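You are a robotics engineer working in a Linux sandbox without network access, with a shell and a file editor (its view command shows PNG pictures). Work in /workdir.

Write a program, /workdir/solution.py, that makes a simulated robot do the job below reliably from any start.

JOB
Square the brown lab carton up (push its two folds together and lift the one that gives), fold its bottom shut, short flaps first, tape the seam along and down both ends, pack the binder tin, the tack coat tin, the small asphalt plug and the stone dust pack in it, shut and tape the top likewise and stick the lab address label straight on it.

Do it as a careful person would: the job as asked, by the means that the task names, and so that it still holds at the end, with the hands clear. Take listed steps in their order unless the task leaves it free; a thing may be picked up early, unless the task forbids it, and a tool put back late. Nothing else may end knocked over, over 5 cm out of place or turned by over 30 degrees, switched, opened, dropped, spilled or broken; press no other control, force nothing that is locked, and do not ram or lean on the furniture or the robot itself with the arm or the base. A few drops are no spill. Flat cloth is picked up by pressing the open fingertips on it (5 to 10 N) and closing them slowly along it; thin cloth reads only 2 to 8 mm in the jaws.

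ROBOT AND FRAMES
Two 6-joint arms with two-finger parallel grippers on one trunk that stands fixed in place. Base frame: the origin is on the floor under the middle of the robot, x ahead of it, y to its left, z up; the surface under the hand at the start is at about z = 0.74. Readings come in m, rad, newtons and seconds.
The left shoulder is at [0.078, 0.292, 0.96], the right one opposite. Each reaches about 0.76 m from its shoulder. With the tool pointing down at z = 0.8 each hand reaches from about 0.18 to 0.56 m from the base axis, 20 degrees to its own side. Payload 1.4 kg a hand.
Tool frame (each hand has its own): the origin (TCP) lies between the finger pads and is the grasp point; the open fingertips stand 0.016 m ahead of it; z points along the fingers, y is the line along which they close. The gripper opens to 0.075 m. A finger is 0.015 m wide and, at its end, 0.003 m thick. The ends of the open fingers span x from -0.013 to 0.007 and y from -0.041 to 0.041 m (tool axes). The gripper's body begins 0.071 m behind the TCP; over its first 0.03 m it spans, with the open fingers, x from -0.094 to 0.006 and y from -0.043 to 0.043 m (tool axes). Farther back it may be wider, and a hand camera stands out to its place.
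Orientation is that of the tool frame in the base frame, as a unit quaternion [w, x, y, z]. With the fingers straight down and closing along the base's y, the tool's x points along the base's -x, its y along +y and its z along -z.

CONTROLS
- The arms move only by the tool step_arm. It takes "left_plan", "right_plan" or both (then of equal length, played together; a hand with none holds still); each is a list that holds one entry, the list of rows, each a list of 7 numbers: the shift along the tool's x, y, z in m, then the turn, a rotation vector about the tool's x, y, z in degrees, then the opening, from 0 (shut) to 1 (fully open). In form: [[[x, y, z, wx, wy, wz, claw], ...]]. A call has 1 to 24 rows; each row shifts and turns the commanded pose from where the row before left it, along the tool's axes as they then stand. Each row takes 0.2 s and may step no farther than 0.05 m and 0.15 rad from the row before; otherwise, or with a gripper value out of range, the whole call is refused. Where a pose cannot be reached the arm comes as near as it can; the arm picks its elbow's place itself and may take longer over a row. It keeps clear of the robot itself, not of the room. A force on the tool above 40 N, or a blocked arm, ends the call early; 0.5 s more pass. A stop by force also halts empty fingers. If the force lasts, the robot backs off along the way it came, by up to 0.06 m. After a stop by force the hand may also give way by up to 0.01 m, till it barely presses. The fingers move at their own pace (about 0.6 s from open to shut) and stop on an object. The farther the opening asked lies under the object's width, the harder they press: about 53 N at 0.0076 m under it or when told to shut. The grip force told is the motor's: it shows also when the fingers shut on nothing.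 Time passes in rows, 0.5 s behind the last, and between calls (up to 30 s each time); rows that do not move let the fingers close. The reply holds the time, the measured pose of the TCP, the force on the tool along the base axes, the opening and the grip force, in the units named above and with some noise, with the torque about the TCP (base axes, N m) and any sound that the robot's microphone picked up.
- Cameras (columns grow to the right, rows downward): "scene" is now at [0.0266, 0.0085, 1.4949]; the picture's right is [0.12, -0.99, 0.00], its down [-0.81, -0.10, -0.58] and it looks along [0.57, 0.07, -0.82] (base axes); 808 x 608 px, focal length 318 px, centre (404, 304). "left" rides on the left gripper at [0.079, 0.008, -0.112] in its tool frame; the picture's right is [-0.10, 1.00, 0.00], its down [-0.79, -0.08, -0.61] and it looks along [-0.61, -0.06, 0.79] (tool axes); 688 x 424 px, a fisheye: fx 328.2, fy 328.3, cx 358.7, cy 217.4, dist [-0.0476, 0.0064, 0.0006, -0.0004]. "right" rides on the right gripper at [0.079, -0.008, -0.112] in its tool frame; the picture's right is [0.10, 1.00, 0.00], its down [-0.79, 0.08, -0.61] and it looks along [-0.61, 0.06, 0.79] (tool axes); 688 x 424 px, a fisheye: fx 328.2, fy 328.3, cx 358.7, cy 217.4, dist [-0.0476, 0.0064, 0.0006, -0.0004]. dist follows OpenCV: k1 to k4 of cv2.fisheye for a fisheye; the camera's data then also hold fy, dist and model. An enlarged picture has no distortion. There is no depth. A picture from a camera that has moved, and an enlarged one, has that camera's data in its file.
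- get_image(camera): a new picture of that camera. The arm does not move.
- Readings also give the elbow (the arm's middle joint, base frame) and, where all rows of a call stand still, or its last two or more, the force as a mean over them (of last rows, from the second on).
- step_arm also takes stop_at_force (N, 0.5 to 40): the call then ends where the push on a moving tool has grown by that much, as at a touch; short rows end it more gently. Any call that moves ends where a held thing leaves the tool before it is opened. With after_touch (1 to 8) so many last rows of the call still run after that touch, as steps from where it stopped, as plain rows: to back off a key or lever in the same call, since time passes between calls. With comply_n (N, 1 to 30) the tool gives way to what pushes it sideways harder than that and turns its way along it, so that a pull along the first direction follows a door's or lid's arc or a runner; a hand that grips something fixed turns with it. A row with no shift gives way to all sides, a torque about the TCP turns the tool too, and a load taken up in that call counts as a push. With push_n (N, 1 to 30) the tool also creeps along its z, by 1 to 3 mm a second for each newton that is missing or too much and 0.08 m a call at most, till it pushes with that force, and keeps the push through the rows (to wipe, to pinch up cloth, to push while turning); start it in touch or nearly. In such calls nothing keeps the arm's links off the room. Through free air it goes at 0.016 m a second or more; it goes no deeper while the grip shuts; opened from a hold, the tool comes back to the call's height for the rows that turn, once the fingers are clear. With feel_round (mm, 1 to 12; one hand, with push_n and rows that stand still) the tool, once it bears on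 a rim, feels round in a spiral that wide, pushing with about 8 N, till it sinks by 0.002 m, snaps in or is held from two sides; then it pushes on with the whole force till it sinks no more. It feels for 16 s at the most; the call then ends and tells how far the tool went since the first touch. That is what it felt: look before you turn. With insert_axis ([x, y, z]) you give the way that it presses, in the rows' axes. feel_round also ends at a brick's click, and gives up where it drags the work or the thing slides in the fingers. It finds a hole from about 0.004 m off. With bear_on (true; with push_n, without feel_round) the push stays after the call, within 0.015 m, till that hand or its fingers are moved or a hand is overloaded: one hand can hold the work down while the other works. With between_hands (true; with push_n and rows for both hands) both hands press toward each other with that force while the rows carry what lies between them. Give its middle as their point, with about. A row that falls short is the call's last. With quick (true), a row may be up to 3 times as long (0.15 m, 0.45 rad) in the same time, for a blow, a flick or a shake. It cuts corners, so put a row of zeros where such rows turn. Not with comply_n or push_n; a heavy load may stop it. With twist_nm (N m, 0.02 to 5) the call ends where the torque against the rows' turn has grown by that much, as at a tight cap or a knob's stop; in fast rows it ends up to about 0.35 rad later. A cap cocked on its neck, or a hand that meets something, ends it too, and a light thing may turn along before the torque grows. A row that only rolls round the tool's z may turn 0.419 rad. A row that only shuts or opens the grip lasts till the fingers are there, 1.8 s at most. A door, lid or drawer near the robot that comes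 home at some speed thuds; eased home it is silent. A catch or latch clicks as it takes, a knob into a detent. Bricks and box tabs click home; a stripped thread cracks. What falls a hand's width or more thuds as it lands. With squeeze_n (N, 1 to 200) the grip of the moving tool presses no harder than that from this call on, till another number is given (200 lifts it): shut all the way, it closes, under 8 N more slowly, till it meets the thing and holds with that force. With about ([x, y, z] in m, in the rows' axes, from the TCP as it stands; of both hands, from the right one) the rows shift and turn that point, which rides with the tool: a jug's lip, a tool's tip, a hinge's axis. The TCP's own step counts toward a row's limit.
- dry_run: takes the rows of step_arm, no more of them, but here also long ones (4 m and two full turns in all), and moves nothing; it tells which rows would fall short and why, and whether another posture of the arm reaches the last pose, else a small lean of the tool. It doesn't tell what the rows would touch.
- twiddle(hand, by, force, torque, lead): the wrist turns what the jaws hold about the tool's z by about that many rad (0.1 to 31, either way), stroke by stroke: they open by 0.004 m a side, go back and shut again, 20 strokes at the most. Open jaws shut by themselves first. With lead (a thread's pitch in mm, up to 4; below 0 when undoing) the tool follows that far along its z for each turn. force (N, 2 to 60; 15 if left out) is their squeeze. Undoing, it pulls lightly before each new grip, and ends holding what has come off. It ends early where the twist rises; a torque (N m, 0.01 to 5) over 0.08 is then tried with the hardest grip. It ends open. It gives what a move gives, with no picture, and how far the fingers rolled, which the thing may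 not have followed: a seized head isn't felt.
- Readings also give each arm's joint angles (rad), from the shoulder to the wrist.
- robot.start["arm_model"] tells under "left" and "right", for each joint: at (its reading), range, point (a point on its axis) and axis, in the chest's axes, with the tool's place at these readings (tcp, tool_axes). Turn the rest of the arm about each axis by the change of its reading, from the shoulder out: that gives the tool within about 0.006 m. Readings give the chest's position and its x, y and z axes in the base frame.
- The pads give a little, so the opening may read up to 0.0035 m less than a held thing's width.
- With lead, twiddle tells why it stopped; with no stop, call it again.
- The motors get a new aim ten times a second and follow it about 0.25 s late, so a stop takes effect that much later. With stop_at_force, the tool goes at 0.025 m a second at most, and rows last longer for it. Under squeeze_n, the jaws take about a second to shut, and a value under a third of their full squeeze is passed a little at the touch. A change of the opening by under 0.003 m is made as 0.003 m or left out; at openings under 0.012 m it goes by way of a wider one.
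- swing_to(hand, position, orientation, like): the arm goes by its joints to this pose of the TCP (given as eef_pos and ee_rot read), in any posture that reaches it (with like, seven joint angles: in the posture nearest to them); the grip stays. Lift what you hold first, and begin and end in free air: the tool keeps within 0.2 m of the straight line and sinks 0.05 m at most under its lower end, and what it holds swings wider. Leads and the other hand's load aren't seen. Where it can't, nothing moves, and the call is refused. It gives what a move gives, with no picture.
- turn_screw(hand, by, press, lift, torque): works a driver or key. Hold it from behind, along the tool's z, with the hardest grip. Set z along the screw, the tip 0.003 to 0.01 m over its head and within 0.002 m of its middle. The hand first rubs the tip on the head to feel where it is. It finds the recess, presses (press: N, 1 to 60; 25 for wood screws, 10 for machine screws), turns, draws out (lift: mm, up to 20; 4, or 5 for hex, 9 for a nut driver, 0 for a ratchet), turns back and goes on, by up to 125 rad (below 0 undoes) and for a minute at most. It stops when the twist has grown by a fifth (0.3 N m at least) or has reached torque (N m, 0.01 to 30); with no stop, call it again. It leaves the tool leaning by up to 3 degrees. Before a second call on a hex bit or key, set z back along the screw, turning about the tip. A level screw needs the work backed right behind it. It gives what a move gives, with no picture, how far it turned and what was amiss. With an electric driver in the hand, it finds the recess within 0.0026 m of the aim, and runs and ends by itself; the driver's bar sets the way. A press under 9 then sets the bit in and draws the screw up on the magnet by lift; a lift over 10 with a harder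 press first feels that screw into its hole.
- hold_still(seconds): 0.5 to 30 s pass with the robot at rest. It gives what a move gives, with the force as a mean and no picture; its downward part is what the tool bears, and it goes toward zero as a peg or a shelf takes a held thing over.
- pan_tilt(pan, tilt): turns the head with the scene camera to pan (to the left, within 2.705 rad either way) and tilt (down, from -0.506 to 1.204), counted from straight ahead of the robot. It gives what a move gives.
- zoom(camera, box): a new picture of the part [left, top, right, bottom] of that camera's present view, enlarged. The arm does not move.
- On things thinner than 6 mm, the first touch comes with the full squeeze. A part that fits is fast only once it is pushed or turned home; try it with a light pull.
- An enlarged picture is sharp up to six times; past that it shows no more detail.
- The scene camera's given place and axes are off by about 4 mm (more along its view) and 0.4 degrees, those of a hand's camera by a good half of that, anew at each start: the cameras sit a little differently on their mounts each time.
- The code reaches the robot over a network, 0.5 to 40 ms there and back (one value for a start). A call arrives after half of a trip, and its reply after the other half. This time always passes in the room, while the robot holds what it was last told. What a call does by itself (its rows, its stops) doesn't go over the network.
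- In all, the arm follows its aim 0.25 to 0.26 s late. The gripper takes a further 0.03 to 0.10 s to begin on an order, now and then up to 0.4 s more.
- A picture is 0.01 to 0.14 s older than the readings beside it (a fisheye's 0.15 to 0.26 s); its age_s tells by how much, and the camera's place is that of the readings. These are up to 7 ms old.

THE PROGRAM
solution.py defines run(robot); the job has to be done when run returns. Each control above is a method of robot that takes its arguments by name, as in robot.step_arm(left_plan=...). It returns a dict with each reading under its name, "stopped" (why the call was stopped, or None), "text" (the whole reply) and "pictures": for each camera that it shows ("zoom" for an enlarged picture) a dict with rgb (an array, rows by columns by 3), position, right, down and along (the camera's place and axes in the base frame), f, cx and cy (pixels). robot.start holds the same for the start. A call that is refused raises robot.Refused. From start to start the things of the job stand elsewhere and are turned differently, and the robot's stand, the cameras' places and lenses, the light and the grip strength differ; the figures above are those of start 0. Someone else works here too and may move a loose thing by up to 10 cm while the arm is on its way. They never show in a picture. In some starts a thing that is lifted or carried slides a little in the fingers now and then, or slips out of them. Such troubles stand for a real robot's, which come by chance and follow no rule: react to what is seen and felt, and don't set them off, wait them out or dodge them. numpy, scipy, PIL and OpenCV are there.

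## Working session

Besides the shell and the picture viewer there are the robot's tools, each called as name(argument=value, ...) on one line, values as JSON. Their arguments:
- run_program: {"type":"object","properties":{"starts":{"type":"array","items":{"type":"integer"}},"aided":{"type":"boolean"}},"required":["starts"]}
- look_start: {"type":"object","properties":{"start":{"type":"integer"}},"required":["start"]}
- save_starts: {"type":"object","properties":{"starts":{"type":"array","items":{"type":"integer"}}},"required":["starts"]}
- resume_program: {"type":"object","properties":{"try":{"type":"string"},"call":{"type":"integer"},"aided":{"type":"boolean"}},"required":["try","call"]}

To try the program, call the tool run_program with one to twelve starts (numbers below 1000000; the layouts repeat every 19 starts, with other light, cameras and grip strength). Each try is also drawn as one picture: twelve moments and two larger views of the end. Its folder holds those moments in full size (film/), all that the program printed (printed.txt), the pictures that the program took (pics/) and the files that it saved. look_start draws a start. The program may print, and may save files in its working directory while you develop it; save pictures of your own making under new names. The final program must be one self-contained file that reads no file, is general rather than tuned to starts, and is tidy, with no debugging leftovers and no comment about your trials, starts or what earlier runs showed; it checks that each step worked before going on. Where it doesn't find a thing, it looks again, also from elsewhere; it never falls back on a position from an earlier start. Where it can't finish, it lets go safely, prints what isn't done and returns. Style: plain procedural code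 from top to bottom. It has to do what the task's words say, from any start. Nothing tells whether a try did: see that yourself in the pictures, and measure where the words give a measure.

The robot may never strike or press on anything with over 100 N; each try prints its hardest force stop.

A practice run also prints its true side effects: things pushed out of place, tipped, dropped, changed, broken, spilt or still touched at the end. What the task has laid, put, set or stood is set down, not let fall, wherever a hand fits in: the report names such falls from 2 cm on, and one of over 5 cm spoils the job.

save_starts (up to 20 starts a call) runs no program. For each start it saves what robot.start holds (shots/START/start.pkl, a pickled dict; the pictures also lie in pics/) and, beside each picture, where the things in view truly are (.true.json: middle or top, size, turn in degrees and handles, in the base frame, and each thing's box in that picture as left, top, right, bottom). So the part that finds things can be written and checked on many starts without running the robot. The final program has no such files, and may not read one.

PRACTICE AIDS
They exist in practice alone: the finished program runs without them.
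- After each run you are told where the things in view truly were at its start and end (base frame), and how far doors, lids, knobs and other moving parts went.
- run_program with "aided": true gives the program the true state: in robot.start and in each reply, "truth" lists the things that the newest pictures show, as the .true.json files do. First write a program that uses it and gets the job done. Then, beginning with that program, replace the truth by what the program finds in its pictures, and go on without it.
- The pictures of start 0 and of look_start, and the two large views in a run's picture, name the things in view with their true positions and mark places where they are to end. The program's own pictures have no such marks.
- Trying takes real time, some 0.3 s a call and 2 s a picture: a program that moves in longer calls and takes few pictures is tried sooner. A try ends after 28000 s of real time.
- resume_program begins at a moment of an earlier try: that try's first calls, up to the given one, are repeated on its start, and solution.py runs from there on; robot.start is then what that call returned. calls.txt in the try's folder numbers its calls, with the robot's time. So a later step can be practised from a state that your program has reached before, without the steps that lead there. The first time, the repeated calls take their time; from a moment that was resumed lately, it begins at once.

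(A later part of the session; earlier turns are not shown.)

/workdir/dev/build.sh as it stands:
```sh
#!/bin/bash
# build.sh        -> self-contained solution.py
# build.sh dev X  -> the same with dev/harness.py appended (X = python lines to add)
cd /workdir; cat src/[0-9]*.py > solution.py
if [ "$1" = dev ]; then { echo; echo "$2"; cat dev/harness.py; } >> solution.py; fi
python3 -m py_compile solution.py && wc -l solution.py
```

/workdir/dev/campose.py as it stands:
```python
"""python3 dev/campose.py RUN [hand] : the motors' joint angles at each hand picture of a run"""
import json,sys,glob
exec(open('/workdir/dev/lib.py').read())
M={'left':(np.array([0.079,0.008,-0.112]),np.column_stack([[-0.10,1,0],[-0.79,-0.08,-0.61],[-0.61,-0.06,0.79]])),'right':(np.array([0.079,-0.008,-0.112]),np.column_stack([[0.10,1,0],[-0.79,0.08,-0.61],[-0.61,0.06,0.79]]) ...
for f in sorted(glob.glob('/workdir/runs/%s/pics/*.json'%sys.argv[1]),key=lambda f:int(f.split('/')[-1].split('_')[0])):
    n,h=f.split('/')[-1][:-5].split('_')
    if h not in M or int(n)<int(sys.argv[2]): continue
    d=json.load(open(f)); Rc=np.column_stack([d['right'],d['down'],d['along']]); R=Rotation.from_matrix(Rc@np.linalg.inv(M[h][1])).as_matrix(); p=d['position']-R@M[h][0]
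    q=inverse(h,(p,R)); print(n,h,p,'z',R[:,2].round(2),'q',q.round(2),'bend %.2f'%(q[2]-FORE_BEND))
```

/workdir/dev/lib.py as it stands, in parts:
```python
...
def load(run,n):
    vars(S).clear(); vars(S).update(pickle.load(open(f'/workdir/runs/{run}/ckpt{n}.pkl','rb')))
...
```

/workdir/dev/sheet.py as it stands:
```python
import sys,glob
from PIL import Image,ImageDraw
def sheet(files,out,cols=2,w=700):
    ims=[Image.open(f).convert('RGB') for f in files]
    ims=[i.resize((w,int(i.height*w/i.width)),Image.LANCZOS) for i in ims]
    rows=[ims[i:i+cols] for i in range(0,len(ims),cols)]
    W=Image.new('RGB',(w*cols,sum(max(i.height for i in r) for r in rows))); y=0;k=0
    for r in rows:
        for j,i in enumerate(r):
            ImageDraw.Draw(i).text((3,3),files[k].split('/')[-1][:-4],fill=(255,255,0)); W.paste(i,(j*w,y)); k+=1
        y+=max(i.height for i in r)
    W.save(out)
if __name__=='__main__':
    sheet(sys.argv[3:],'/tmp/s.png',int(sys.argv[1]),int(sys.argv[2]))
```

View /workdir/runs/092_start194/film.png

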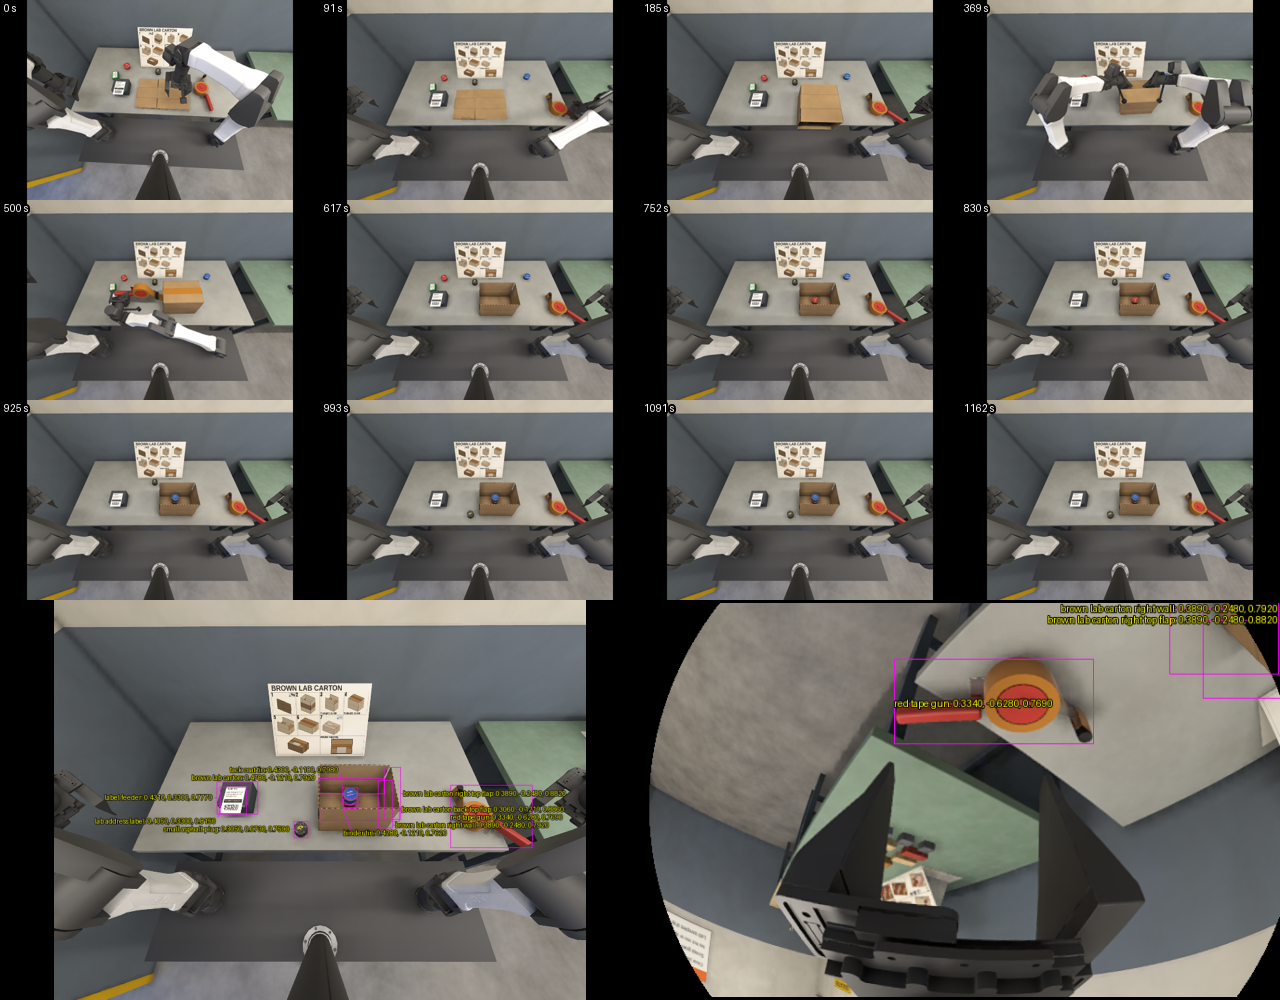

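View /workdir/runs/092_start196/film.png

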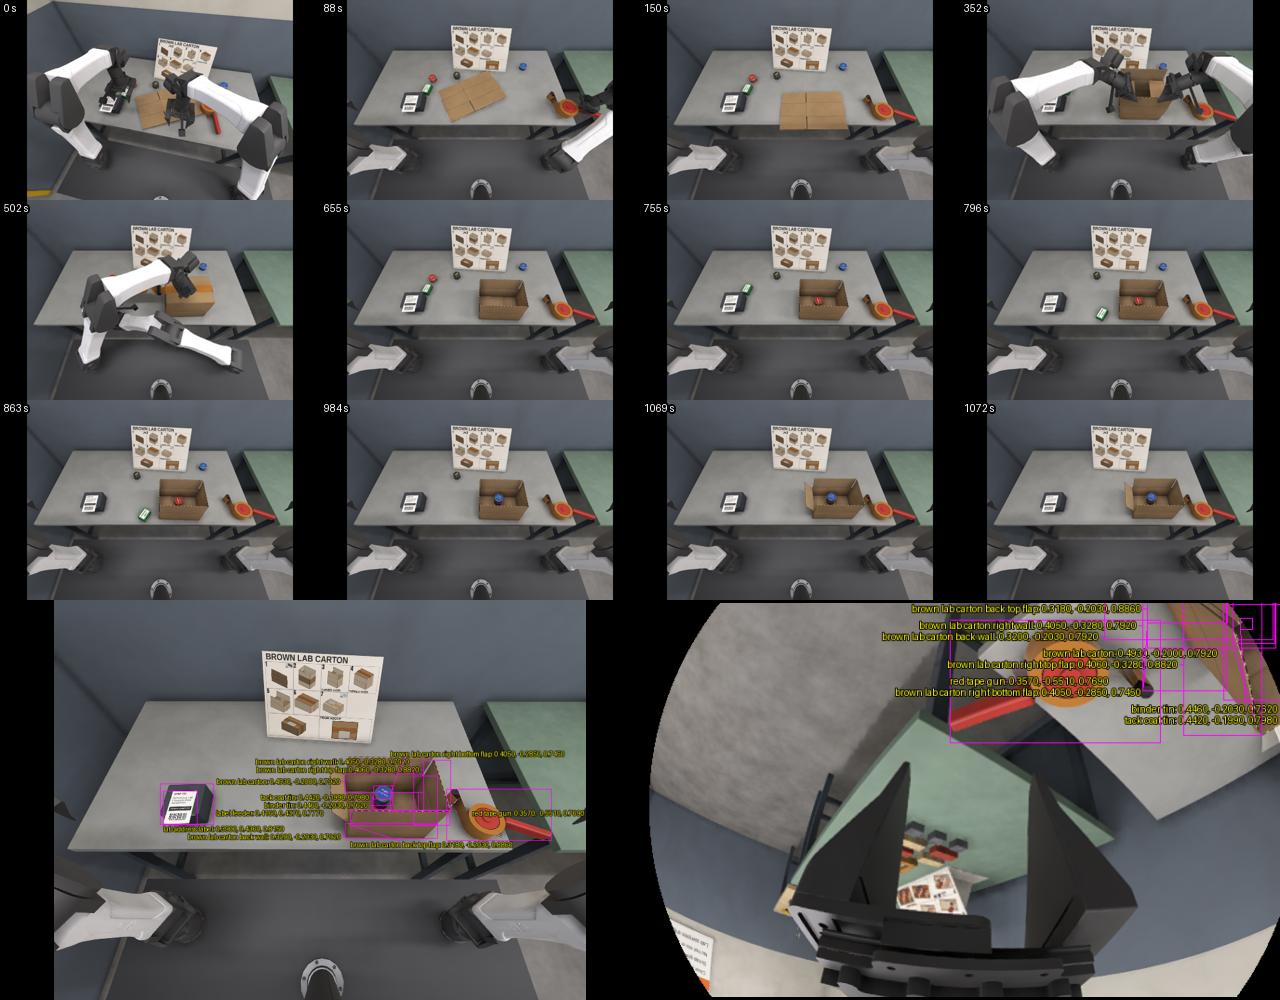

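```bash
cd /workdir; dev/build.sh dev "LAST=17; TRACE=('take','drag_item','lift')"; python3 dev/campose.py 092_start194 480; echo; python3 dev/campose.py 092_start196 420; sed -n 630,672p runs/092_start196/calls.txt | tr '\n' ';'
```

```text
2410 solution.py
494 right [0.303 0.104 0.845] z [ 0.03 -0.   -1.  ] q [ 1.13  0.8   1.26  1.08 -0.03 -1.86] bend 1.02
524 right [ 0.666 -0.429  0.838] z [ 0.68 -0.17 -0.72] q [-0.2   0.99  1.08  0.3  -0.03 -0.01] bend 0.84
544 right [ 0.567 -0.402  0.841] z [ 0.26 -0.08 -0.96] q [-0.19  1.01  0.87  0.99 -0.03 -0.01] bend 0.63
569 right [ 0.457 -0.38   0.842] z [ 0.   -0.03 -1.  ] q [-0.19  0.78  1.3   1.06 -0.03 -0.01] bend 1.06
599 left [0.595 0.053 0.839] z [ 0.64 -0.27 -0.72] q [-0.44  0.85  1.33  0.19  0.03  0.02] bend 1.09
621 right [0.308 0.075 0.842] z [ 0.03 -0.01 -1.  ] q [ 1.    0.99  0.91  1.23 -0.03 -0.02] bend 0.67
644 right [0.308 0.077 0.843] z [ 0.03 -0.01 -1.  ] q [ 1.    0.99  0.9   1.24 -0.03 -0.02] bend 0.66
658 right [0.308 0.075 0.843] z [ 0.02 -0.01 -1.  ] q [ 1.    0.99  0.91  1.24 -0.03 -0.02] bend 0.67
681 right [0.308 0.075 0.843] z [ 0.03 -0.01 -1.  ] q [ 1.    0.99  0.91  1.24 -0.03 -0.02] bend 0.67
704 right [0.307 0.076 0.844] z [ 0.03 -0.   -1.  ] q [ 1.    0.98  0.92  1.23 -0.02 -0.02] bend 0.68
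727 right [0.307 0.075 0.841] z [ 0.03 -0.01 -1.  ] q [ 1.    0.99  0.92  1.23 -0.03 -0.02] bend 0.68

430 right [0.337 0.107 0.84 ] z [ 0.05  0.01 -1.  ] q [ 0.91  1.08  0.74  1.29 -0.03  1.01] bend 0.50
464 left [0.523 0.384 0.838] z [ 0.23 -0.06 -0.97] q [ 0.18  0.82  1.22  0.89 -0.1   0.39] bend 0.98
473 left [0.523 0.386 0.838] z [ 0.23 -0.06 -0.97] q [ 0.18  0.82  1.22  0.88 -0.1   0.39] bend 0.98
482 left [0.521 0.385 0.837] z [ 0.23 -0.06 -0.97] q [ 0.18  0.82  1.23  0.88 -0.1   0.39] bend 0.99
491 left [0.525 0.384 0.838] z [ 0.23 -0.06 -0.97] q [ 0.18  0.83  1.21  0.89 -0.1   0.39] bend 0.97
513 right [0.34  0.129 0.845] z [ 0.04  0.02 -1.  ] q [ 1.09  1.04  0.81  1.25 -0.03 -1.58] bend 0.57
524 left [0.357 0.072 0.854] z [ 0.24 -0.2  -0.95] q [-0.51  0.27  2.1   0.46 -0.06 -1.4 ] bend 1.86
536 left [0.312 0.106 0.824] z [ 0.52 -0.41 -0.75] q [-0.65  0.03  2.64 -0.25 -0.02  0.02] bend 2.40
558 right [0.333 0.11  0.844] z [ 0.04  0.02 -1.  ] q [ 1.08  0.95  0.99  1.18 -0.03 -1.52] bend 0.75
589 right [ 0.728 -0.332  0.84 ] z [ 0.84 -0.07 -0.53] q [-0.04  1.06  1.08 -0.01 -0.03  0.04] bend 0.84
613 right [ 0.474 -0.335  0.839] z [ 0.03 -0.03 -1.  ] q [-0.08  0.8   1.27  1.05 -0.03  0.04] bend 1.03
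642 left [0.644 0.186 0.829] z [ 0.65 -0.14 -0.75] q [-0.19  0.92  1.23  0.27 -0.01  0.02] bend 0.99
669 right [0.347 0.103 0.839] z [ 0.05  0.02 -1.  ] q [ 0.92  1.27  0.36  1.46 -0.03  0.52] bend 0.12
630 1026.5 s step_arm;631 1027.3 s step_arm;632 1028.0 s step_arm;633 1029.9 s step_arm;634 1030.7 s step_arm;635 1031.5 s step_arm;636 1032.2 s step_arm;637 1032.9 s step_arm;638 1036.0 s step_arm;639 1037.3 s hold_still;640 1039.2 s step_arm;641 1041.7 s step_arm;642 1043.7 s step_arm;643 1045.2 s step_arm;644 1046.1 s step_arm;645 1046.8 s step_arm;646 1047.5 s step_arm;647 1048.3 s step_arm;648 1049.2 s step_arm;649 1049.9 s step_arm;650 1050.8 s step_arm;651 1051.6 s step_arm;652 1052.3 s step_arm;653 1053.0 s step_arm;654 1053.7 s step_arm;655 1055.1 s step_arm;656 1056.0 s step_arm;657 1057.5 s step_arm;658 1059.8 s step_arm;659 1062.8 s step_arm;660 1067.5 s step_arm;661 1068.3 s swing_to;662 1068.3 s zoom;663 1068.4 s get_image;664 1068.5 s zoom;665 1069.2 s get_image;666 1069.3 s zoom;667 1069.9 s get_image;668 1070.1 s zoom;669 1070.7 s get_image;670 1070.9 s zoom;671 1071.5 s get_image;672 1071.7 s zoom;
```

run_program(starts=[191,194,196], aided=true)

```text
start 191: the program ran to its end; ended at 809 s after 527 calls; force stops 6, the hardest at 40 N; side effects: none; picture: runs/093_start191/film.png
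truly, at the start (base frame, m): binder tin middle [0.616, 0.18, 0.758], turned -126.0 degrees; brown lab carton inside top [0.365, 0.085, 0.828], turned -90.0 degrees; tack coat tin middle [0.627, -0.47, 0.758], turned 18.0 degrees; small asphalt plug middle [0.698, -0.364, 0.759], turned 2.0 degrees; stone dust pack middle [0.683, 0.318, 0.757], turned -74.0 degrees; lab address label middle [0.405, 0.33, 0.815], turned -90.0 degrees; brown lab carton left bottom flap middle [0.32, 0.125, 0.749], turned to 0.0 degrees (shut 90.0, open 0.0); brown lab carton front bottom flap middle [0.316, 0.085, 0.742], turned to 0.0 degrees (shut 90.0, open 0.0); brown lab carton left wall middle [0.41, 0.125, 0.749], turned to 2.0 degrees (shut 90.0, open 0.0); brown lab carton left top flap middle [0.5, 0.125, 0.749], turned to 0.0 degrees (shut 90.0, open 0.0); label feeder middle [0.431, 0.33, 0.777], turned -90.0 degrees; brown lab carton front top flap middle [0.504, 0.085, 0.742], turned to 0.0 degrees (shut 90.0, open 0.0); red tape gun middle [0.416, -0.321, 0.769], turned 10.0 degrees; brown lab carton back bottom flap middle [0.316, -0.085, 0.752], turned to 0.0 degrees (shut 90.0, open 0.0); brown lab carton back wall middle [0.41, -0.085, 0.752], turned to 178.0 degrees (shut 90.0, open 0.0); brown lab carton right bottom flap middle [0.32, -0.125, 0.745], turned to -0.0 degrees (shut 90.0, open 0.0)
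truly, at the end (base frame, m): brown lab carton middle [0.483, -0.122, 0.792], turned -92.0 degrees; binder tin middle [0.435, -0.126, 0.762], turned -155.0 degrees; tack coat tin middle [0.627, -0.47, 0.758], turned 18.0 degrees; small asphalt plug middle [0.698, -0.364, 0.759], turned 2.0 degrees; stone dust pack middle [0.683, 0.318, 0.757], turned -74.0 degrees; lab address label middle [0.405, 0.33, 0.815], turned -90.0 degrees; red tape gun middle [0.337, -0.623, 0.769], turned 42.0 degrees; brown lab carton right top flap middle [0.393, -0.249, 0.882], turned to 0.0 degrees (shut 90.0, open 0.0); label feeder middle [0.431, 0.33, 0.777], turned -90.0 degrees; brown lab carton right wall middle [0.393, -0.249, 0.792], turned to 87.8 degrees (shut 90.0, open 0.0); brown lab carton back top flap middle [0.31, -0.123, 0.886], turned to 0.5 degrees (shut 90.0, open 0.0)
truly, parts that move: brown lab carton left bottom flap turns from 90 (shut) to 0 (open) degrees: 0 at the start, 0 to 154.8 on the way, 90 at the end; brown lab carton front bottom flap turns from 90 (shut) to 0 (open) degrees: 0 at the start, 0 to 90.4 on the way, 90.2 at the end; brown lab carton left wall turns from 90 (shut) to 0 (open) degrees: 2 at the start, 2 to 135 on the way, 87.8 at the end; brown lab carton left top flap turns from 90 (shut) to 0 (open) degrees: 0 at the start, 0 to 2.8 on the way, 1 at the end; brown lab carton front top flap turns from 90 (shut) to 0 (open) degrees: 0 at the start, 0 to 1.3 on the way, 0.8 at the end; brown lab carton back bottom flap turns from 90 (shut) to 0 (open) degrees: 0 at the start, 0 to 90.3 on the way, 90 at the end; brown lab carton back wall turns from 90 (shut) to 0 (open) degrees: 178 at the start, 45 to 178 on the way, 92.2 at the end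; brown lab carton right bottom flap turns from 90 (shut) to 0 (open) degrees: -0 at the start, -0 to 145.9 on the way, 89.9 at the end
FAILED pack the stone dust pack

start 194: the program ran to its end; ended at 1260 s after 827 calls; force stops 0; side effects: none; picture: runs/093_start194/film.png
truly, at the start (base frame, m): brown lab carton middle [0.41, 0.085, 0.742], turned -90.0 degrees; binder tin middle [0.669, 0.335, 0.758], turned -121.0 degrees; brown lab carton inside top [0.365, 0.085, 0.828], turned -90.0 degrees; tack coat tin middle [0.685, -0.439, 0.758], turned 27.0 degrees; small asphalt plug middle [0.619, 0.047, 0.759], turned 9.0 degrees; stone dust pack middle [0.559, 0.416, 0.757], turned -168.0 degrees; lab address label middle [0.405, 0.33, 0.815], turned -90.0 degrees; brown lab carton back bottom flap middle [0.316, -0.085, 0.752], turned to 0.0 degrees (shut 90.0, open 0.0); brown lab carton back wall middle [0.41, -0.085, 0.752], turned to 178.0 degrees (shut 90.0, open 0.0); brown lab carton front bottom flap middle [0.316, 0.085, 0.742], turned to 0.0 degrees (shut 90.0, open 0.0); brown lab carton left bottom flap middle [0.32, 0.125, 0.749], turned to 0.0 degrees (shut 90.0, open 0.0); label feeder middle [0.431, 0.33, 0.777], turned -90.0 degrees; brown lab carton back top flap middle [0.504, -0.085, 0.752], turned to 0.0 degrees (shut 90.0, open 0.0); brown lab carton left wall middle [0.41, 0.125, 0.749], turned to 2.0 degrees (shut 90.0, open 0.0); red tape gun middle [0.416, -0.321, 0.769], turned 10.0 degrees; brown lab carton front top flap middle [0.504, 0.085, 0.742], turned to 0.0 degrees (shut 90.0, open 0.0)
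truly, at the end (base frame, m): brown lab carton middle [0.477, -0.121, 0.792], turned -91.0 degrees; binder tin middle [0.428, -0.124, 0.762], turned -160.0 degrees; tack coat tin middle [0.429, -0.12, 0.798], turned 126.0 degrees; small asphalt plug middle [0.358, -0.128, 0.798], turned -6.0 degrees; lab address label middle [0.405, 0.33, 0.815], turned -90.0 degrees; red tape gun middle [0.338, -0.622, 0.769], turned 43.0 degrees; brown lab carton right top flap middle [0.388, -0.249, 0.882], turned to 0.0 degrees (shut 90.0, open 0.0); label feeder middle [0.431, 0.33, 0.777], turned -90.0 degrees; brown lab carton right wall middle [0.388, -0.249, 0.792], turned to 88.1 degrees (shut 90.0, open 0.0); brown lab carton back top flap middle [0.304, -0.123, 0.886], turned to 1.3 degrees (shut 90.0, open 0.0)
truly, parts that move: brown lab carton back bottom flap turns from 90 (shut) to 0 (open) degrees: 0 at the start, 0 to 90.3 on the way, 90 at the end; brown lab carton back wall turns from 90 (shut) to 0 (open) degrees: 178 at the start, 45 to 178 on the way, 91.9 at the end; brown lab carton front bottom flap turns from 90 (shut) to 0 (open) degrees: 0 at the start, 0 to 90.3 on the way, 90.1 at the end; brown lab carton left bottom flap turns from 90 (shut) to 0 (open) degrees: 0 at the start, 0 to 150 on the way, 89.8 at the end; brown lab carton back top flap turns from 90 (shut) to 0 (open) degrees: 0 at the start, 0 to 5.3 on the way, 1.3 at the end; brown lab carton left wall turns from 90 (shut) to 0 (open) degrees: 2 at the start, 2 to 135 on the way, 88.1 at the end; brown lab carton front top flap turns from 90 (shut) to 0 (open) degrees: 0 at the start, -3.5 to 1.1 on the way, 0.5 at the end; brown lab carton left top flap turns from 90 (shut) to 0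 (open) degrees: 0 at the start, 0 to 2.6 on the way, 0.9 at the end

start 196: the program ran to its end; ended at 998 s after 678 calls; force stops 0; side effects: none; picture: runs/093_start196/film.png
truly, at the start (base frame, m): brown lab carton middle [0.468, 0.139, 0.742], turned -63.0 degrees; binder tin middle [0.634, 0.363, 0.758], turned -71.0 degrees; brown lab carton inside top [0.428, 0.118, 0.828], turned -63.0 degrees; tack coat tin middle [0.758, -0.34, 0.758], turned -39.0 degrees; small asphalt plug middle [0.664, 0.184, 0.759], turned 172.0 degrees; stone dust pack middle [0.536, 0.384, 0.757], turned -13.0 degrees; lab address label middle [0.39, 0.436, 0.815], turned -88.0 degrees; label feeder middle [0.416, 0.437, 0.777], turned -88.0 degrees; brown lab carton front bottom flap middle [0.384, 0.096, 0.742], turned to 0.0 degrees (shut 90.0, open 0.0); brown lab carton left bottom flap middle [0.369, 0.133, 0.749], turned to 0.0 degrees (shut 90.0, open 0.0); brown lab carton left wall middle [0.449, 0.174, 0.749], turned to 2.0 degrees (shut 90.0, open 0.0); brown lab carton back bottom flap middle [0.462, -0.055, 0.752], turned to 0.0 degrees (shut 90.0, open 0.0); brown lab carton left top flap middle [0.529, 0.216, 0.749], turned to 0.0 degrees (shut 90.0, open 0.0); brown lab carton front top flap middle [0.551, 0.182, 0.742], turned to 0.0 degrees (shut 90.0, open 0.0); brown lab carton back wall middle [0.546, -0.012, 0.752], turned to 178.0 degrees (shut 90.0, open 0.0); red tape gun middle [0.498, -0.233, 0.769], turned 9.0 degrees
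truly, at the end (base frame, m): brown lab carton middle [0.488, -0.119, 0.792], turned -90.0 degrees; binder tin middle [0.436, -0.12, 0.762], turned 12.0 degrees; tack coat tin middle [0.438, -0.116, 0.798], turned 57.0 degrees; small asphalt plug middle [0.37, -0.12, 0.798], turned -118.0 degrees; lab address label middle [0.39, 0.436, 0.815], turned -88.0 degrees; red tape gun middle [0.352, -0.551, 0.769], turned 67.0 degrees; label feeder middle [0.416, 0.437, 0.777], turned -88.0 degrees; brown lab carton right top flap middle [0.4, -0.245, 0.882], turned to -0.0 degrees (shut 90.0, open 0.0); brown lab carton right wall middle [0.4, -0.245, 0.792], turned to 89.9 degrees (shut 90.0, open 0.0); brown lab carton back top flap middle [0.315, -0.118, 0.886], turned to 0.7 degrees (shut 90.0, open 0.0)
truly, parts that move: brown lab carton front bottom flap turns from 90 (shut) to 0 (open) degrees: 0 at the start, 0 to 90.5 on the way, 90.2 at the end; brown lab carton left bottom flap turns from 90 (shut) to 0 (open) degrees: 0 at the start, 0 to 155.3 on the way, 90.3 at the end; brown lab carton left wall turns from 90 (shut) to 0 (open) degrees: 2 at the start, 2 to 135 on the way, 89.9 at the end; brown lab carton back bottom flap turns from 90 (shut) to 0 (open) degrees: 0 at the start, 0 to 90.5 on the way, 90.1 at the end; brown lab carton left top flap turns from 90 (shut) to 0 (open) degrees: 0 at the start, 0 to 2.7 on the way, 1 at the end; brown lab carton front top flap turns from 90 (shut) to 0 (open) degrees: 0 at the start, -0.8 to 1 on the way, 0.5 at the end; brown lab carton back wall turns from 90 (shut) to 0 (open) degrees: 178 at the start, 45 to 178 on the way, 90.1 at the end; brown lab carton back top flap turns from 90 (shut) to 0 (open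) degrees: 0 at the start, -0.6 to 2.2 on the way, 0.7 at the end
```

```bash
cd /workdir; cat dev/rec.py; awk '/== step 15/,0' runs/093_start191/log.txt | cut -c1-200 | head -40
```

```text
"""rec.py RUN from to hand: commanded against read pose, call by call"""
import sys; exec(open('/workdir/dev/lib.py').read())
def records(run):
    f=open(glob.glob('/workdir/runs/%s*'%run)[0]+'/rec.pkl','rb')
    while True:
        try: yield pickle.load(f)
        except EOFError: return
if __name__=='__main__':
  for r in records(sys.argv[1]):
    if int(sys.argv[2])<=r['n']<=int(sys.argv[3]):
        for h in sys.argv[4:] or r['rows']:
            if h not in r['rows'] and r['control']=='step_arm': continue
            i=lambda v,k=1000:' '.join('%d'%round(a*k) for a in v)
            print(r['n'],h[0],'/'.join(a for a,_ in r['where'][-3:]),r['rows'].get(h,r['control']),'tip',i(tip_of(r['pose'][h])),'| p-aim',i(r['pose'][h][0]-r['aim'][h][0]),'| q',i(inverse(h,r['sent'][h]),100),'| dq',i(inverse(h,r['read'][h])-inverse(h,r['sent'][h]),100),'| F',i(r['force'][h],1),'w%.0f'%(r['width'][h]*1000),' '.join(r['text'])[:100])
437 701 == step 15 pack the stone dust pack cpu 33
439 701   carton upright [ 0.393 -0.12 ] -89.7 fold 90.0 share 0.93 err [ 0.3 -1.8] 2.2 wall 88 bot -,-,-,- top -,0,0,-
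439 701   choose put the carton (0.39 -0.12 -90) 156
441 701   seen scene stone dust pack err [-0.5 -2.2] 1.0 share 0.89 vis 1.00
441 701   choose slide the stone dust pack [[-0.06  -0.002] 0.006 z[ 0.34  0.01 -0.94]] 6
444 708   seen left stone dust pack err [13.1 -1.4] 0.0 share 0.85 vis 0.93
445 709   !! stopped stopped in row 5 (left hand): the force on the tool passed its limit at 40 N (the readings are from after the stop); the commanded pose is now the measured one
447 711   !! at [('move_item', 2011), ('drag_item', 1997), ('move', 581)] ('left', array([0.663, 0.322, 0.783]), [-4.0, 0.6, -1.7]) ('right', array([ 0.204, -0.525,  1.036]), [0.5, -0.3, 0.5])
448 711 pack: the move was stopped: stopped in row 5 (left hand): the force on the tool passed its limit at 40 N (the readings are from after the stop); the commanded pose is now the measured one
453 719   seen scene stone dust pack err [-0.5 -2.2] 0.1 share 0.89 vis 1.00
454 719   carton upright [ 0.393 -0.12 ] -89.4 fold 90.0 share 0.93 err [-0.2 -1.8] 2.5 wall 88 bot -,-,-,- top -,0,0,-
454 719   choose put the carton (0.39 -0.12 -90) 156
456 719   seen scene stone dust pack err [-0.5 -2.2] 1.0 share 0.89 vis 1.00
456 719   choose slide the stone dust pack [[-0.06  -0.002] 0.006 z[ 0.34  0.01 -0.94]] 6
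459 726   seen left stone dust pack err [5.2 1.2] 0.6 share 0.84 vis 0.95
460 728   !! stopped stopped in row 6 (left hand): the force on the tool passed its limit at 40 N (the readings are from after the stop); the commanded pose is now the measured one
462 730   !! at [('move_item', 2011), ('drag_item', 1997), ('move', 581)] ('left', array([0.687, 0.321, 0.786]), [-0.5, 0.3, -1.1]) ('right', array([ 0.204, -0.525,  1.035]), [0.9, -0.1, 0.8])
463 730 pack: the move was stopped: stopped in row 6 (left hand): the force on the tool passed its limit at 40 N (the readings are from after the stop); the commanded pose is now the measured one
468 737   carton upright [ 0.393 -0.12 ] -89.5 fold 90.0 share 0.93 err [-0.2 -1.8] 2.3 wall 88 bot -,-,-,- top -,0,0,-
468 737   choose put the carton (0.39 -0.12 -90) 156
470 737   seen scene stone dust pack err [-1.2 -1.8] 1.6 share 0.89 vis 1.00
470 737   choose put the stone dust pack down (0.36 0.10 132) 7
473 744   seen left stone dust pack err [ 58.8 -28.8] -32.4 share 0.95 vis 1.00
473 744 pack: the stone dust pack is no longer where it was
475 747   !! stopped stopped in row 1 (left hand): the force on the tool passed its limit at 40 N (the readings are from after the stop); the commanded pose is now the measured one
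477 749   !! at [('withdraw', 1314), ('park', 636), ('travel', 629)] ('left', array([0.633, 0.336, 0.87 ]), [-9.3, -3.5, -1.6]) ('right', array([ 0.204, -0.525,  1.035]), [0.2, 0.0, 0.4])
478 749 withdraw: the move was stopped: stopped in row 1 (left hand): the force on the tool passed its limit at 40 N (the readings are from after the stop); the commanded pose is now the measured one
482 754   seen scene stone dust pack err [-0.5 -2.2] 0.1 share 0.89 vis 1.00
483 754   carton upright [ 0.393 -0.12 ] -89.5 fold 90.0 share 0.93 err [-0.2 -1.8] 2.3 wall 88 bot -,-,-,- top -,0,0,-
483 754   choose put the carton (0.39 -0.12 -90) 156
485 754   seen scene stone dust pack err [-0.5 -2.2] 1.0 share 0.89 vis 1.00
485 754   choose slide the stone dust pack [[-0.06  -0.002] 0.006 z[ 0.34  0.01 -0.94]] 6
488 761   seen left stone dust pack err [4.8 1.6] 0.3 share 0.86 vis 0.91
490 763     drag_i 1997  l tip [0.693 0.322 0.795] off [ 5. -3.  9.] F [-15.  -0.   2.] w 0.000 | [ 0.392 -0.119  0.792] -91.5 wall 88 bot 90,-,-,- top 1,0,0,- eard: ripripsnap
491 764   !! stopped stopped in row 1 (left hand): the force on the tool passed its limit at 40 N (the readings are from after the stop); the commanded pose is now the measured one
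493 765   !! at [('drag_item', 1998), ('settle', 608), ('move', 581)] ('left', array([0.686, 0.321, 0.778]), [-2.0, 0.1, -1.1]) ('right', array([ 0.204, -0.525,  1.035]), [-0.1, 0.7, 0.1])
494 765 pack: the move was stopped: stopped in row 1 (left hand): the force on the tool passed its limit at 40 N (the readings are from after the stop); the commanded pose is now the measured one
499 773   carton upright [ 0.393 -0.12 ] -89.5 fold 90.0 share 0.93 err [-0.2 -1.8] 2.3 wall 88 bot -,-,-,- top -,0,0,-
499 773   choose put the carton (0.39 -0.12 -90) 156
501 773   seen scene stone dust pack err [-1.2 -2.2] 1.3 share 0.89 vis 1.00
```

```bash
cd /workdir; for s in 194 196; do echo == $s; awk '/== step 14/,0' runs/093_start$s/log.txt | grep -v "take \|lift " | cut -c1-170; done | head -150
```

```text
== 194
426 758 == step 14 pack the binder tin cpu 34
428 758   carton upright [ 0.387 -0.123] -88.9 fold 90.0 share 0.95 err [ 1.4 -0.5] 2.1 wall 88 bot -,-,-,- top -,0,0,-
428 758   choose put the carton (0.39 -0.12 -90) 116
430 758   seen scene binder tin err [ 0.1 -1.7]  share 0.90 vis 1.00
430 758   choose put the binder tin down (0.30 0.08 -76) 9
433 765   seen left binder tin err [-0.6  1.3]  share 0.88 vis 1.00
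454 791   seen scene binder tin err [2.5 0.5]  share 0.90 vis 1.00
455 791   carton upright [ 0.388 -0.123] -88.9 fold 90.0 share 0.95 err [ 2.4 -0.5] 2.1 wall 88 bot -,-,-,- top -,0,0,-
459 807   seen right binder tin err [3.1 2.2]  share 0.93 vis 1.00
489 844   carton upright [ 0.387 -0.123] -88.9 fold 90.0 share 0.93 err [ 2.6 -0.5] 1.5 wall 88 bot 90,90,-,90 top 1,0,0,0
489 844 == step 15 pack the stone dust pack cpu 41
491 844   carton upright [ 0.386 -0.123] -88.9 fold 90.0 share 0.92 err [ 0.4 -0.5] 2.1 wall 88 bot -,-,-,- top -,0,0,-
491 844   choose put the carton (0.39 -0.12 -90) 116
493 844   seen scene stone dust pack err [-1.1 -2.7] 2.0 share 0.87 vis 0.65
493 844   choose put the stone dust pack down (0.30 0.10 -9) 10
496 850   seen left stone dust pack err [1.9 1.5] 0.1 share 0.81 vis 1.00
520 878   seen scene stone dust pack err [ 2.2 -0.2] 0.8 share 0.83 vis 1.00
521 878   carton upright [ 0.387 -0.123] -88.9 fold 90.0 share 0.92 err [ 1.4 -0.5] 2.1 wall 88 bot -,-,-,- top -,0,0,-
525 888   seen right stone dust pack err [3.3 2. ] 1.0 share 0.82 vis 1.00
538 902 pack: the stone dust pack was not gripped
544 913   seen scene stone dust pack err [1.9 0.3] 1.5 share 0.83 vis 1.00
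545 913   carton upright [ 0.386 -0.122] -88.9 fold 90.0 share 0.93 err [ 0.4 -0. ] 2.1 wall 88 bot -,-,-,- top -,0,0,-
545 913   choose put the carton (0.39 -0.12 -90) 37
547 913   seen scene stone dust pack err [1.9 0.3] 1.2 share 0.83 vis 1.00
547 913   choose put the stone dust pack down (0.30 0.10 -42) 11
550 919   seen left stone dust pack err [3.4 1. ] -0.5 share 0.84 vis 0.93
570 942   seen scene stone dust pack err [ 2.1 -0.5] 0.4 share 0.85 vis 1.00
571 942   carton upright [ 0.387 -0.122] -88.9 fold 90.0 share 0.92 err [ 1.4 -0. ] 2.1 wall 88 bot -,-,-,- top -,0,0,-
575 951   seen right stone dust pack err [2.9 2.4] 0.4 share 0.83 vis 1.00
607 990   carton upright [ 0.386 -0.123] -88.9 fold 90.0 share 0.93 err [ 1.7 -0.5] 1.5 wall 88 bot 90,-,90,90 top 1,0,0,0
607 990 == step 16 pack the tack coat tin cpu 47
609 990   carton upright [ 0.387 -0.123] -88.9 fold 90.0 share 0.93 err [ 1.4 -0.5] 2.1 wall 88 bot -,-,-,- top -,0,0,-
609 990   choose put the carton (0.39 -0.12 -90) 116
611 990   seen scene tack coat tin err [0.2 2.3]  share 0.93 vis 1.00
611 990   choose put the tack coat tin down (0.45 -0.38 1) 12
614 996   seen right tack coat tin err [-5.2  1. ]  share 0.89 vis 1.00
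637 1019   seen scene tack coat tin err [1.5 1.5]  share 0.93 vis 1.00
638 1019   carton upright [ 0.386 -0.122] -88.9 fold 90.0 share 0.93 err [ 0.4 -0. ] 2.1 wall 88 bot -,-,-,- top -,0,0,-
641 1023   seen right tack coat tin err [-0.1 -0.2]  share 0.94 vis 1.00
671 1063   carton upright [ 0.387 -0.122] -88.9 fold 90.0 share 0.90 err [ 2.6 -0.1] 1.5 wall 88 bot 90,-,90,90 top 1,0,0,0
671 1063 == step 17 pack the small asphalt plug cpu 49
673 1063   carton upright [ 0.386 -0.123] -88.9 fold 90.0 share 0.90 err [ 0.4 -0.5] 2.1 wall 88 bot -,-,-,- top -,0,0,-
673 1063   choose put the carton (0.39 -0.12 -90) 116
675 1063   seen scene small asphalt plug err [-1.1  0.3]  share 0.86 vis 1.00
675 1063   choose put the small asphalt plug down (0.30 0.08 -48) 9
678 1070   seen left small asphalt plug err [-5.7  8.5]  share 0.94 vis 1.00
701 1098   seen scene small asphalt plug err [ 1.5 -0.3]  share 0.82 vis 1.00
702 1098   carton upright [ 0.387 -0.123] -88.9 fold 90.0 share 0.91 err [ 1.4 -0.5] 2.1 wall 88 bot -,-,-,- top -,0,0,-
706 1114   seen right small asphalt plug err [24.5 -5.6]  share 0.91 vis 1.00
719 1123   !! stopped stopped in row 2 (right hand): the arm was blocked (hand on something outside); the commanded pose is now the measured one
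721 1124   !! at [('take', 1261), ('settle', 608), ('move', 581)] ('left', array([0.203, 0.524, 1.035]), [0.9, 0.2, 0.4]) ('right', array([0.316, 0.064, 0.778]), [2.4, 5.
722 1124 pack: the move was stopped: stopped in row 2 (right hand): the arm was blocked (hand on something outside); the commanded pose is now the measured one
728 1134   seen scene small asphalt plug err [1.4 0.1]  share 0.82 vis 1.00
729 1134   carton upright [ 0.388 -0.123] -88.9 fold 90.0 share 0.91 err [ 2.4 -0.5] 2.1 wall 88 bot -,-,-,- top -,0,1,-
729 1134   choose put the carton (0.39 -0.12 -90) 39
731 1134   seen scene small asphalt plug err [1.5 0.2]  share 0.82 vis 1.00
732 1134   carton upright [ 0.389 -0.123] -89.5 fold 90.0 share 0.91 err [ 2.8 -0.5] 1.5 wall 88 bot -,-,-,- top -,0,1,-
736 1151   seen right small asphalt plug err [25.5 -4.4]  share 0.90 vis 1.00
749 1159   !! stopped stopped in row 2 (right hand): the arm was blocked (hand on something outside); the commanded pose is now the measured one
751 1161   !! at [('take', 1261), ('settle', 608), ('move', 581)] ('left', array([0.203, 0.524, 1.035]), [-0.1, -0.2, 0.2]) ('right', array([0.318, 0.067, 0.778]), [8.6, 
752 1161 pack: the move was stopped: stopped in row 2 (right hand): the arm was blocked (hand on something outside); the commanded pose is now the measured one
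758 1170   seen scene small asphalt plug err [ 0.5 -0.7]  share 0.82 vis 1.00
759 1170   carton upright [ 0.388 -0.123] -89.8 fold 90.0 share 0.91 err [ 1.9 -0.5] 1.2 wall 88 bot -,-,-,- top -,0,1,-
759 1170   choose put the carton (0.39 -0.12 -90) 39
761 1170   seen scene small asphalt plug err [ 0.7 -0.7]  share 0.82 vis 1.00
762 1170   carton upright [ 0.389 -0.123] -88.9 fold 90.0 share 0.91 err [ 2.8 -0.5] 2.1 wall 88 bot -,-,-,- top -,0,1,-
766 1187   seen right small asphalt plug err [24.2 -5.1]  share 0.90 vis 1.00
777 1195   !! stopped stopped in row 2 (right hand): the arm was blocked (hand on something outside); the commanded pose is now the measured one
779 1196   !! at [('take', 1261), ('settle', 608), ('move', 581)] ('left', array([0.203, 0.524, 1.035]), [0.0, -0.1, -0.2]) ('right', array([0.321, 0.073, 0.778]), [-8.5,
780 1196 pack: the move was stopped: stopped in row 2 (right hand): the arm was blocked (hand on something outside); the commanded pose is now the measured one
786 1206   seen scene small asphalt plug err [ 1.5 -0.4]  share 0.82 vis 1.00
787 1206   carton upright [ 0.388 -0.123] -88.9 fold 90.0 share 0.91 err [ 1.9 -0.5] 2.1 wall 88 bot -,-,-,- top -,0,1,-
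787 1206   choose put the carton (0.39 -0.12 -90) 39
789 1206   seen scene small asphalt plug err [ 1.3 -0.3]  share 0.82 vis 1.00
790 1206   carton upright [ 0.388 -0.123] -89.5 fold 90.0 share 0.91 err [ 2.4 -0.5] 1.5 wall 88 bot -,-,-,- top -,0,1,-
794 1223   seen right small asphalt plug err [11.9 -0.3]  share 0.88 vis 1.00
826 1260   carton upright [ 0.388 -0.123] -89.3 fold 90.0 share 0.90 err [ 2.6 -0.5] 1.5 wall 88 bot 90,90,-,90 top 1,0,1,0
826 1260 == end
827 1260 (array([ 0.386, -0.122,  0.792]), np.float64(-90.98829379605677), 'wall 88 bot -,-,-,- top -,0,1,-')
== 196
374 639 == step 14 pack the binder tin cpu 30
376 639   carton upright [ 0.394 -0.121] -89.8 fold 90.0 share 0.96 err [ 4.2 -1.7] 0.2 wall 90 bot -,-,-,- top -,-0,1,-
376 639   choose put the carton (0.39 -0.12 -90) 156
378 639   seen scene binder tin err [-0.4 -1.4]  share 0.89 vis 1.00
378 639   choose put the binder tin down (0.33 0.10 -13) 9
381 645   seen left binder tin err [-3.8  2.7]  share 0.53 vis 1.00
414 674   seen scene binder tin err [ 2.  -0.6]  share 0.90 vis 1.00
415 674   carton upright [ 0.394 -0.121] -89.8 fold 90.0 share 0.96 err [ 4.2 -1.7] 0.2 wall 90 bot -,-,-,- top -,-0,1,-
420 694   seen right binder tin err [2.  2.4]  share 0.92 vis 1.00
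448 732   carton upright [ 0.394 -0.121] -89.8 fold 90.0 share 0.93 err [ 3.2 -1.2] 0.7 wall 90 bot -,90,90,90 top 1,-0,1,0
448 732 == step 15 pack the stone dust pack cpu 38
450 732   carton upright [ 0.394 -0.121] -89.8 fold 90.0 share 0.93 err [ 4.2 -1.7] 0.2 wall 90 bot -,-,-,- top -,-0,1,-
450 732   choose put the carton (0.39 -0.12 -90) 156
452 732   seen scene stone dust pack err [-0.3 -0.7] 1.2 share 0.89 vis 0.86
452 732   choose put the stone dust pack down (0.33 0.12 -25) 9
455 738   seen left stone dust pack None share 0.80 vis 0.43
455 738 pack: the stone dust pack is no longer where it was
459 742   carton upright [ 0.394 -0.121] -89.8 fold 90.0 share 0.93 err [ 4.2 -1.7] 0.2 wall 90 bot -,-,-,- top -,-0,1,-
459 742   choose put the carton (0.39 -0.12 -90) 156
461 742   seen scene stone dust pack err [-0.3 -0.7] 1.2 share 0.89 vis 0.86
461 742   choose put the stone dust pack down (0.33 0.12 -25) 9
464 747   seen left stone dust pack None share 0.80 vis 0.44
464 747 pack: the stone dust pack is no longer where it was
468 751   carton upright [ 0.394 -0.121] -89.8 fold 90.0 share 0.93 err [ 4.2 -1.7] 0.2 wall 90 bot -,-,-,- top -,-0,1,-
468 751   choose put the carton (0.39 -0.12 -90) 156
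470 751   seen scene stone dust pack err [-0.3 -0.7] 1.2 share 0.89 vis 0.86
470 751   choose put the stone dust pack down (0.33 0.12 -25) 9
473 756   seen left stone dust pack err [-5.6  1.9] 1.2 share 0.80 vis 0.46
499 784   seen scene stone dust pack err [ 1.8 -0.8] -1.4 share 0.86 vis 1.00
500 784   carton upright [ 0.394 -0.121] -89.8 fold 90.0 share 0.93 err [ 4.2 -1.7] 0.2 wall 90 bot -,-,-,- top -,-0,1,-
504 794   seen right stone dust pack err [1.4 4.5] 0.3 share 0.78 vis 1.00
542 836   carton upright [ 0.394 -0.121] -89.8 fold 90.0 share 0.93 err [ 3.2 -1.2] 0.7 wall 90 bot 90,90,-,90 top 1,-0,1,0
542 836 == step 16 pack the tack coat tin cpu 44
544 836   carton upright [ 0.394 -0.121] -89.8 fold 90.0 share 0.93 err [ 4.2 -1.7] 0.2 wall 90 bot -,-,-,- top -,-0,1,-
544 836   choose put the carton (0.39 -0.12 -90) 156
546 836   seen scene tack coat tin err [-0.5  2. ]  share 0.93 vis 1.00
546 836   choose put the tack coat tin down (0.45 -0.34 -2) 11
549 842   seen right tack coat tin err [-8.4  0.1]  share 0.83 vis 1.00
572 866   seen scene tack coat tin err [2.2 0.8]  share 0.92 vis 0.76
573 866   seen scene tack coat tin err [2.2 0.9]  share 0.92 vis 0.76
574 866   carton upright [ 0.394 -0.121] -89.8 fold 90.0 share 0.93 err [ 4.2 -1.7] 0.2 wall 90 bot -,-,-,- top -,-0,1,-
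577 871   seen right tack coat tin err [-0.1 -0.2]  share 0.96 vis 1.00
607 909   carton upright [ 0.394 -0.121] -89.8 fold 90.0 share 0.91 err [ 3.2 -1.2] 0.7 wall 90 bot 90,90,-,90 top 1,-0,1,0
607 909 == step 17 pack the small asphalt plug cpu 46
609 909   carton upright [ 0.394 -0.121] -89.8 fold 90.0 share 0.91 err [ 4.2 -1.7] 0.2 wall 90 bot -,-,-,- top -,-0,-,-
609 909   choose put the carton (0.39 -0.12 -90) 156
611 909   seen scene small asphalt plug err [-2.4 -1.5]  share 0.88 vis 1.00
611 909   choose put the small asphalt plug down (0.33 0.10 -25) 10
614 915   seen left small asphalt plug err [-10.    6.6]  share 0.92 vis 1.00
636 940   seen scene small asphalt plug err [ 1.4 -0.8]  share 0.87 vis 1.00
637 940   seen scene small asphalt plug err [ 1.4 -0.8]  share 0.87 vis 1.00
638 940   carton upright [ 0.394 -0.121] -89.8 fold 90.0 share 0.91 err [ 4.2 -1.7] 0.2 wall 90 bot -,-,-,- top -,-0,1,-
643 959   seen right small asphalt plug err [2.2 3.3]  share 0.88 vis 1.00
677 998   carton upright [ 0.394 -0.121] -89.8 fold 90.0 share 0.91 err [ 3.2 -1.2] 0.7 wall 90 bot 90,-,90,90 top 1,-0,1,0
677 998 == end
678 998 (array([ 0.39 , -0.12 ,  0.792]), np.float64(-90.09061127202816), 'wall 90 bot -,-,-,- top -,-0,1,-')
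```

```bash
cd /workdir; cat dev/pic.py; ls runs/093_start194/spot*.pkl | tr '\n' ' '; python3 - <<'E'
import pickle,cv2,numpy as np
fs=[]
for r,n in (('194',706),('194',794),('194',525),('196',455),('196',381),('191',473)):
    d=pickle.load(open(f'runs/093_start{r}/spot{n}.pkl','rb')); im=cv2.imdecode(d[1].rgb,1); cv2.imwrite(f'/tmp/p_{r}_{n}.png',im[...,::-1]); fs.append(f'/tmp/p_{r}_{n}.png')
import os; os.system('python3 dev/sheet.py 3 600 '+' '.join(fs)+' runs/092_start196/pics/669_right.png runs/092_start194/pics/621_right.png runs/092_start196/pics/524_left.png')
E
```

```text
"""pic.py RUN call... -> file of the picture taken by (or last before) each call"""
import sys,glob,os
def pics(run):
    d=glob.glob('/workdir/runs/%s*'%run)[0]
    calls=[int(l.split()[0]) for l in open(d+'/calls.txt') if l.split()[-1] in('get_image','zoom')]
    fs=sorted([f for f in glob.glob(d+'/pics/*.png') if not os.path.basename(f).startswith('000')],key=lambda f:int(os.path.basename(f).split('_')[0]))
    return dict(zip(calls[len(calls)-len(fs):],fs))
if __name__=='__main__':
    m=pics(sys.argv[1])
    for c in map(int,sys.argv[2:]): print(m[max(k for k in m if k<=c)])
runs/093_start194/spot248.pkl runs/093_start194/spot322.pkl runs/093_start194/spot433.pkl runs/093_start194/spot459.pkl runs/093_start194/spot496.pkl runs/093_start194/spot525.pkl runs/093_start194/spot550.pkl runs/093_start194/spot575.pkl runs/093_start194/spot614.pkl runs/093_start194/spot641.pkl runs/093_start194/spot678.pkl runs/093_start194/spot706.pkl runs/093_start194/spot736.pkl runs/093_start194/spot766.pkl runs/093_start194/spot79.pkl runs/093_start194/spot794.pkl 
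```

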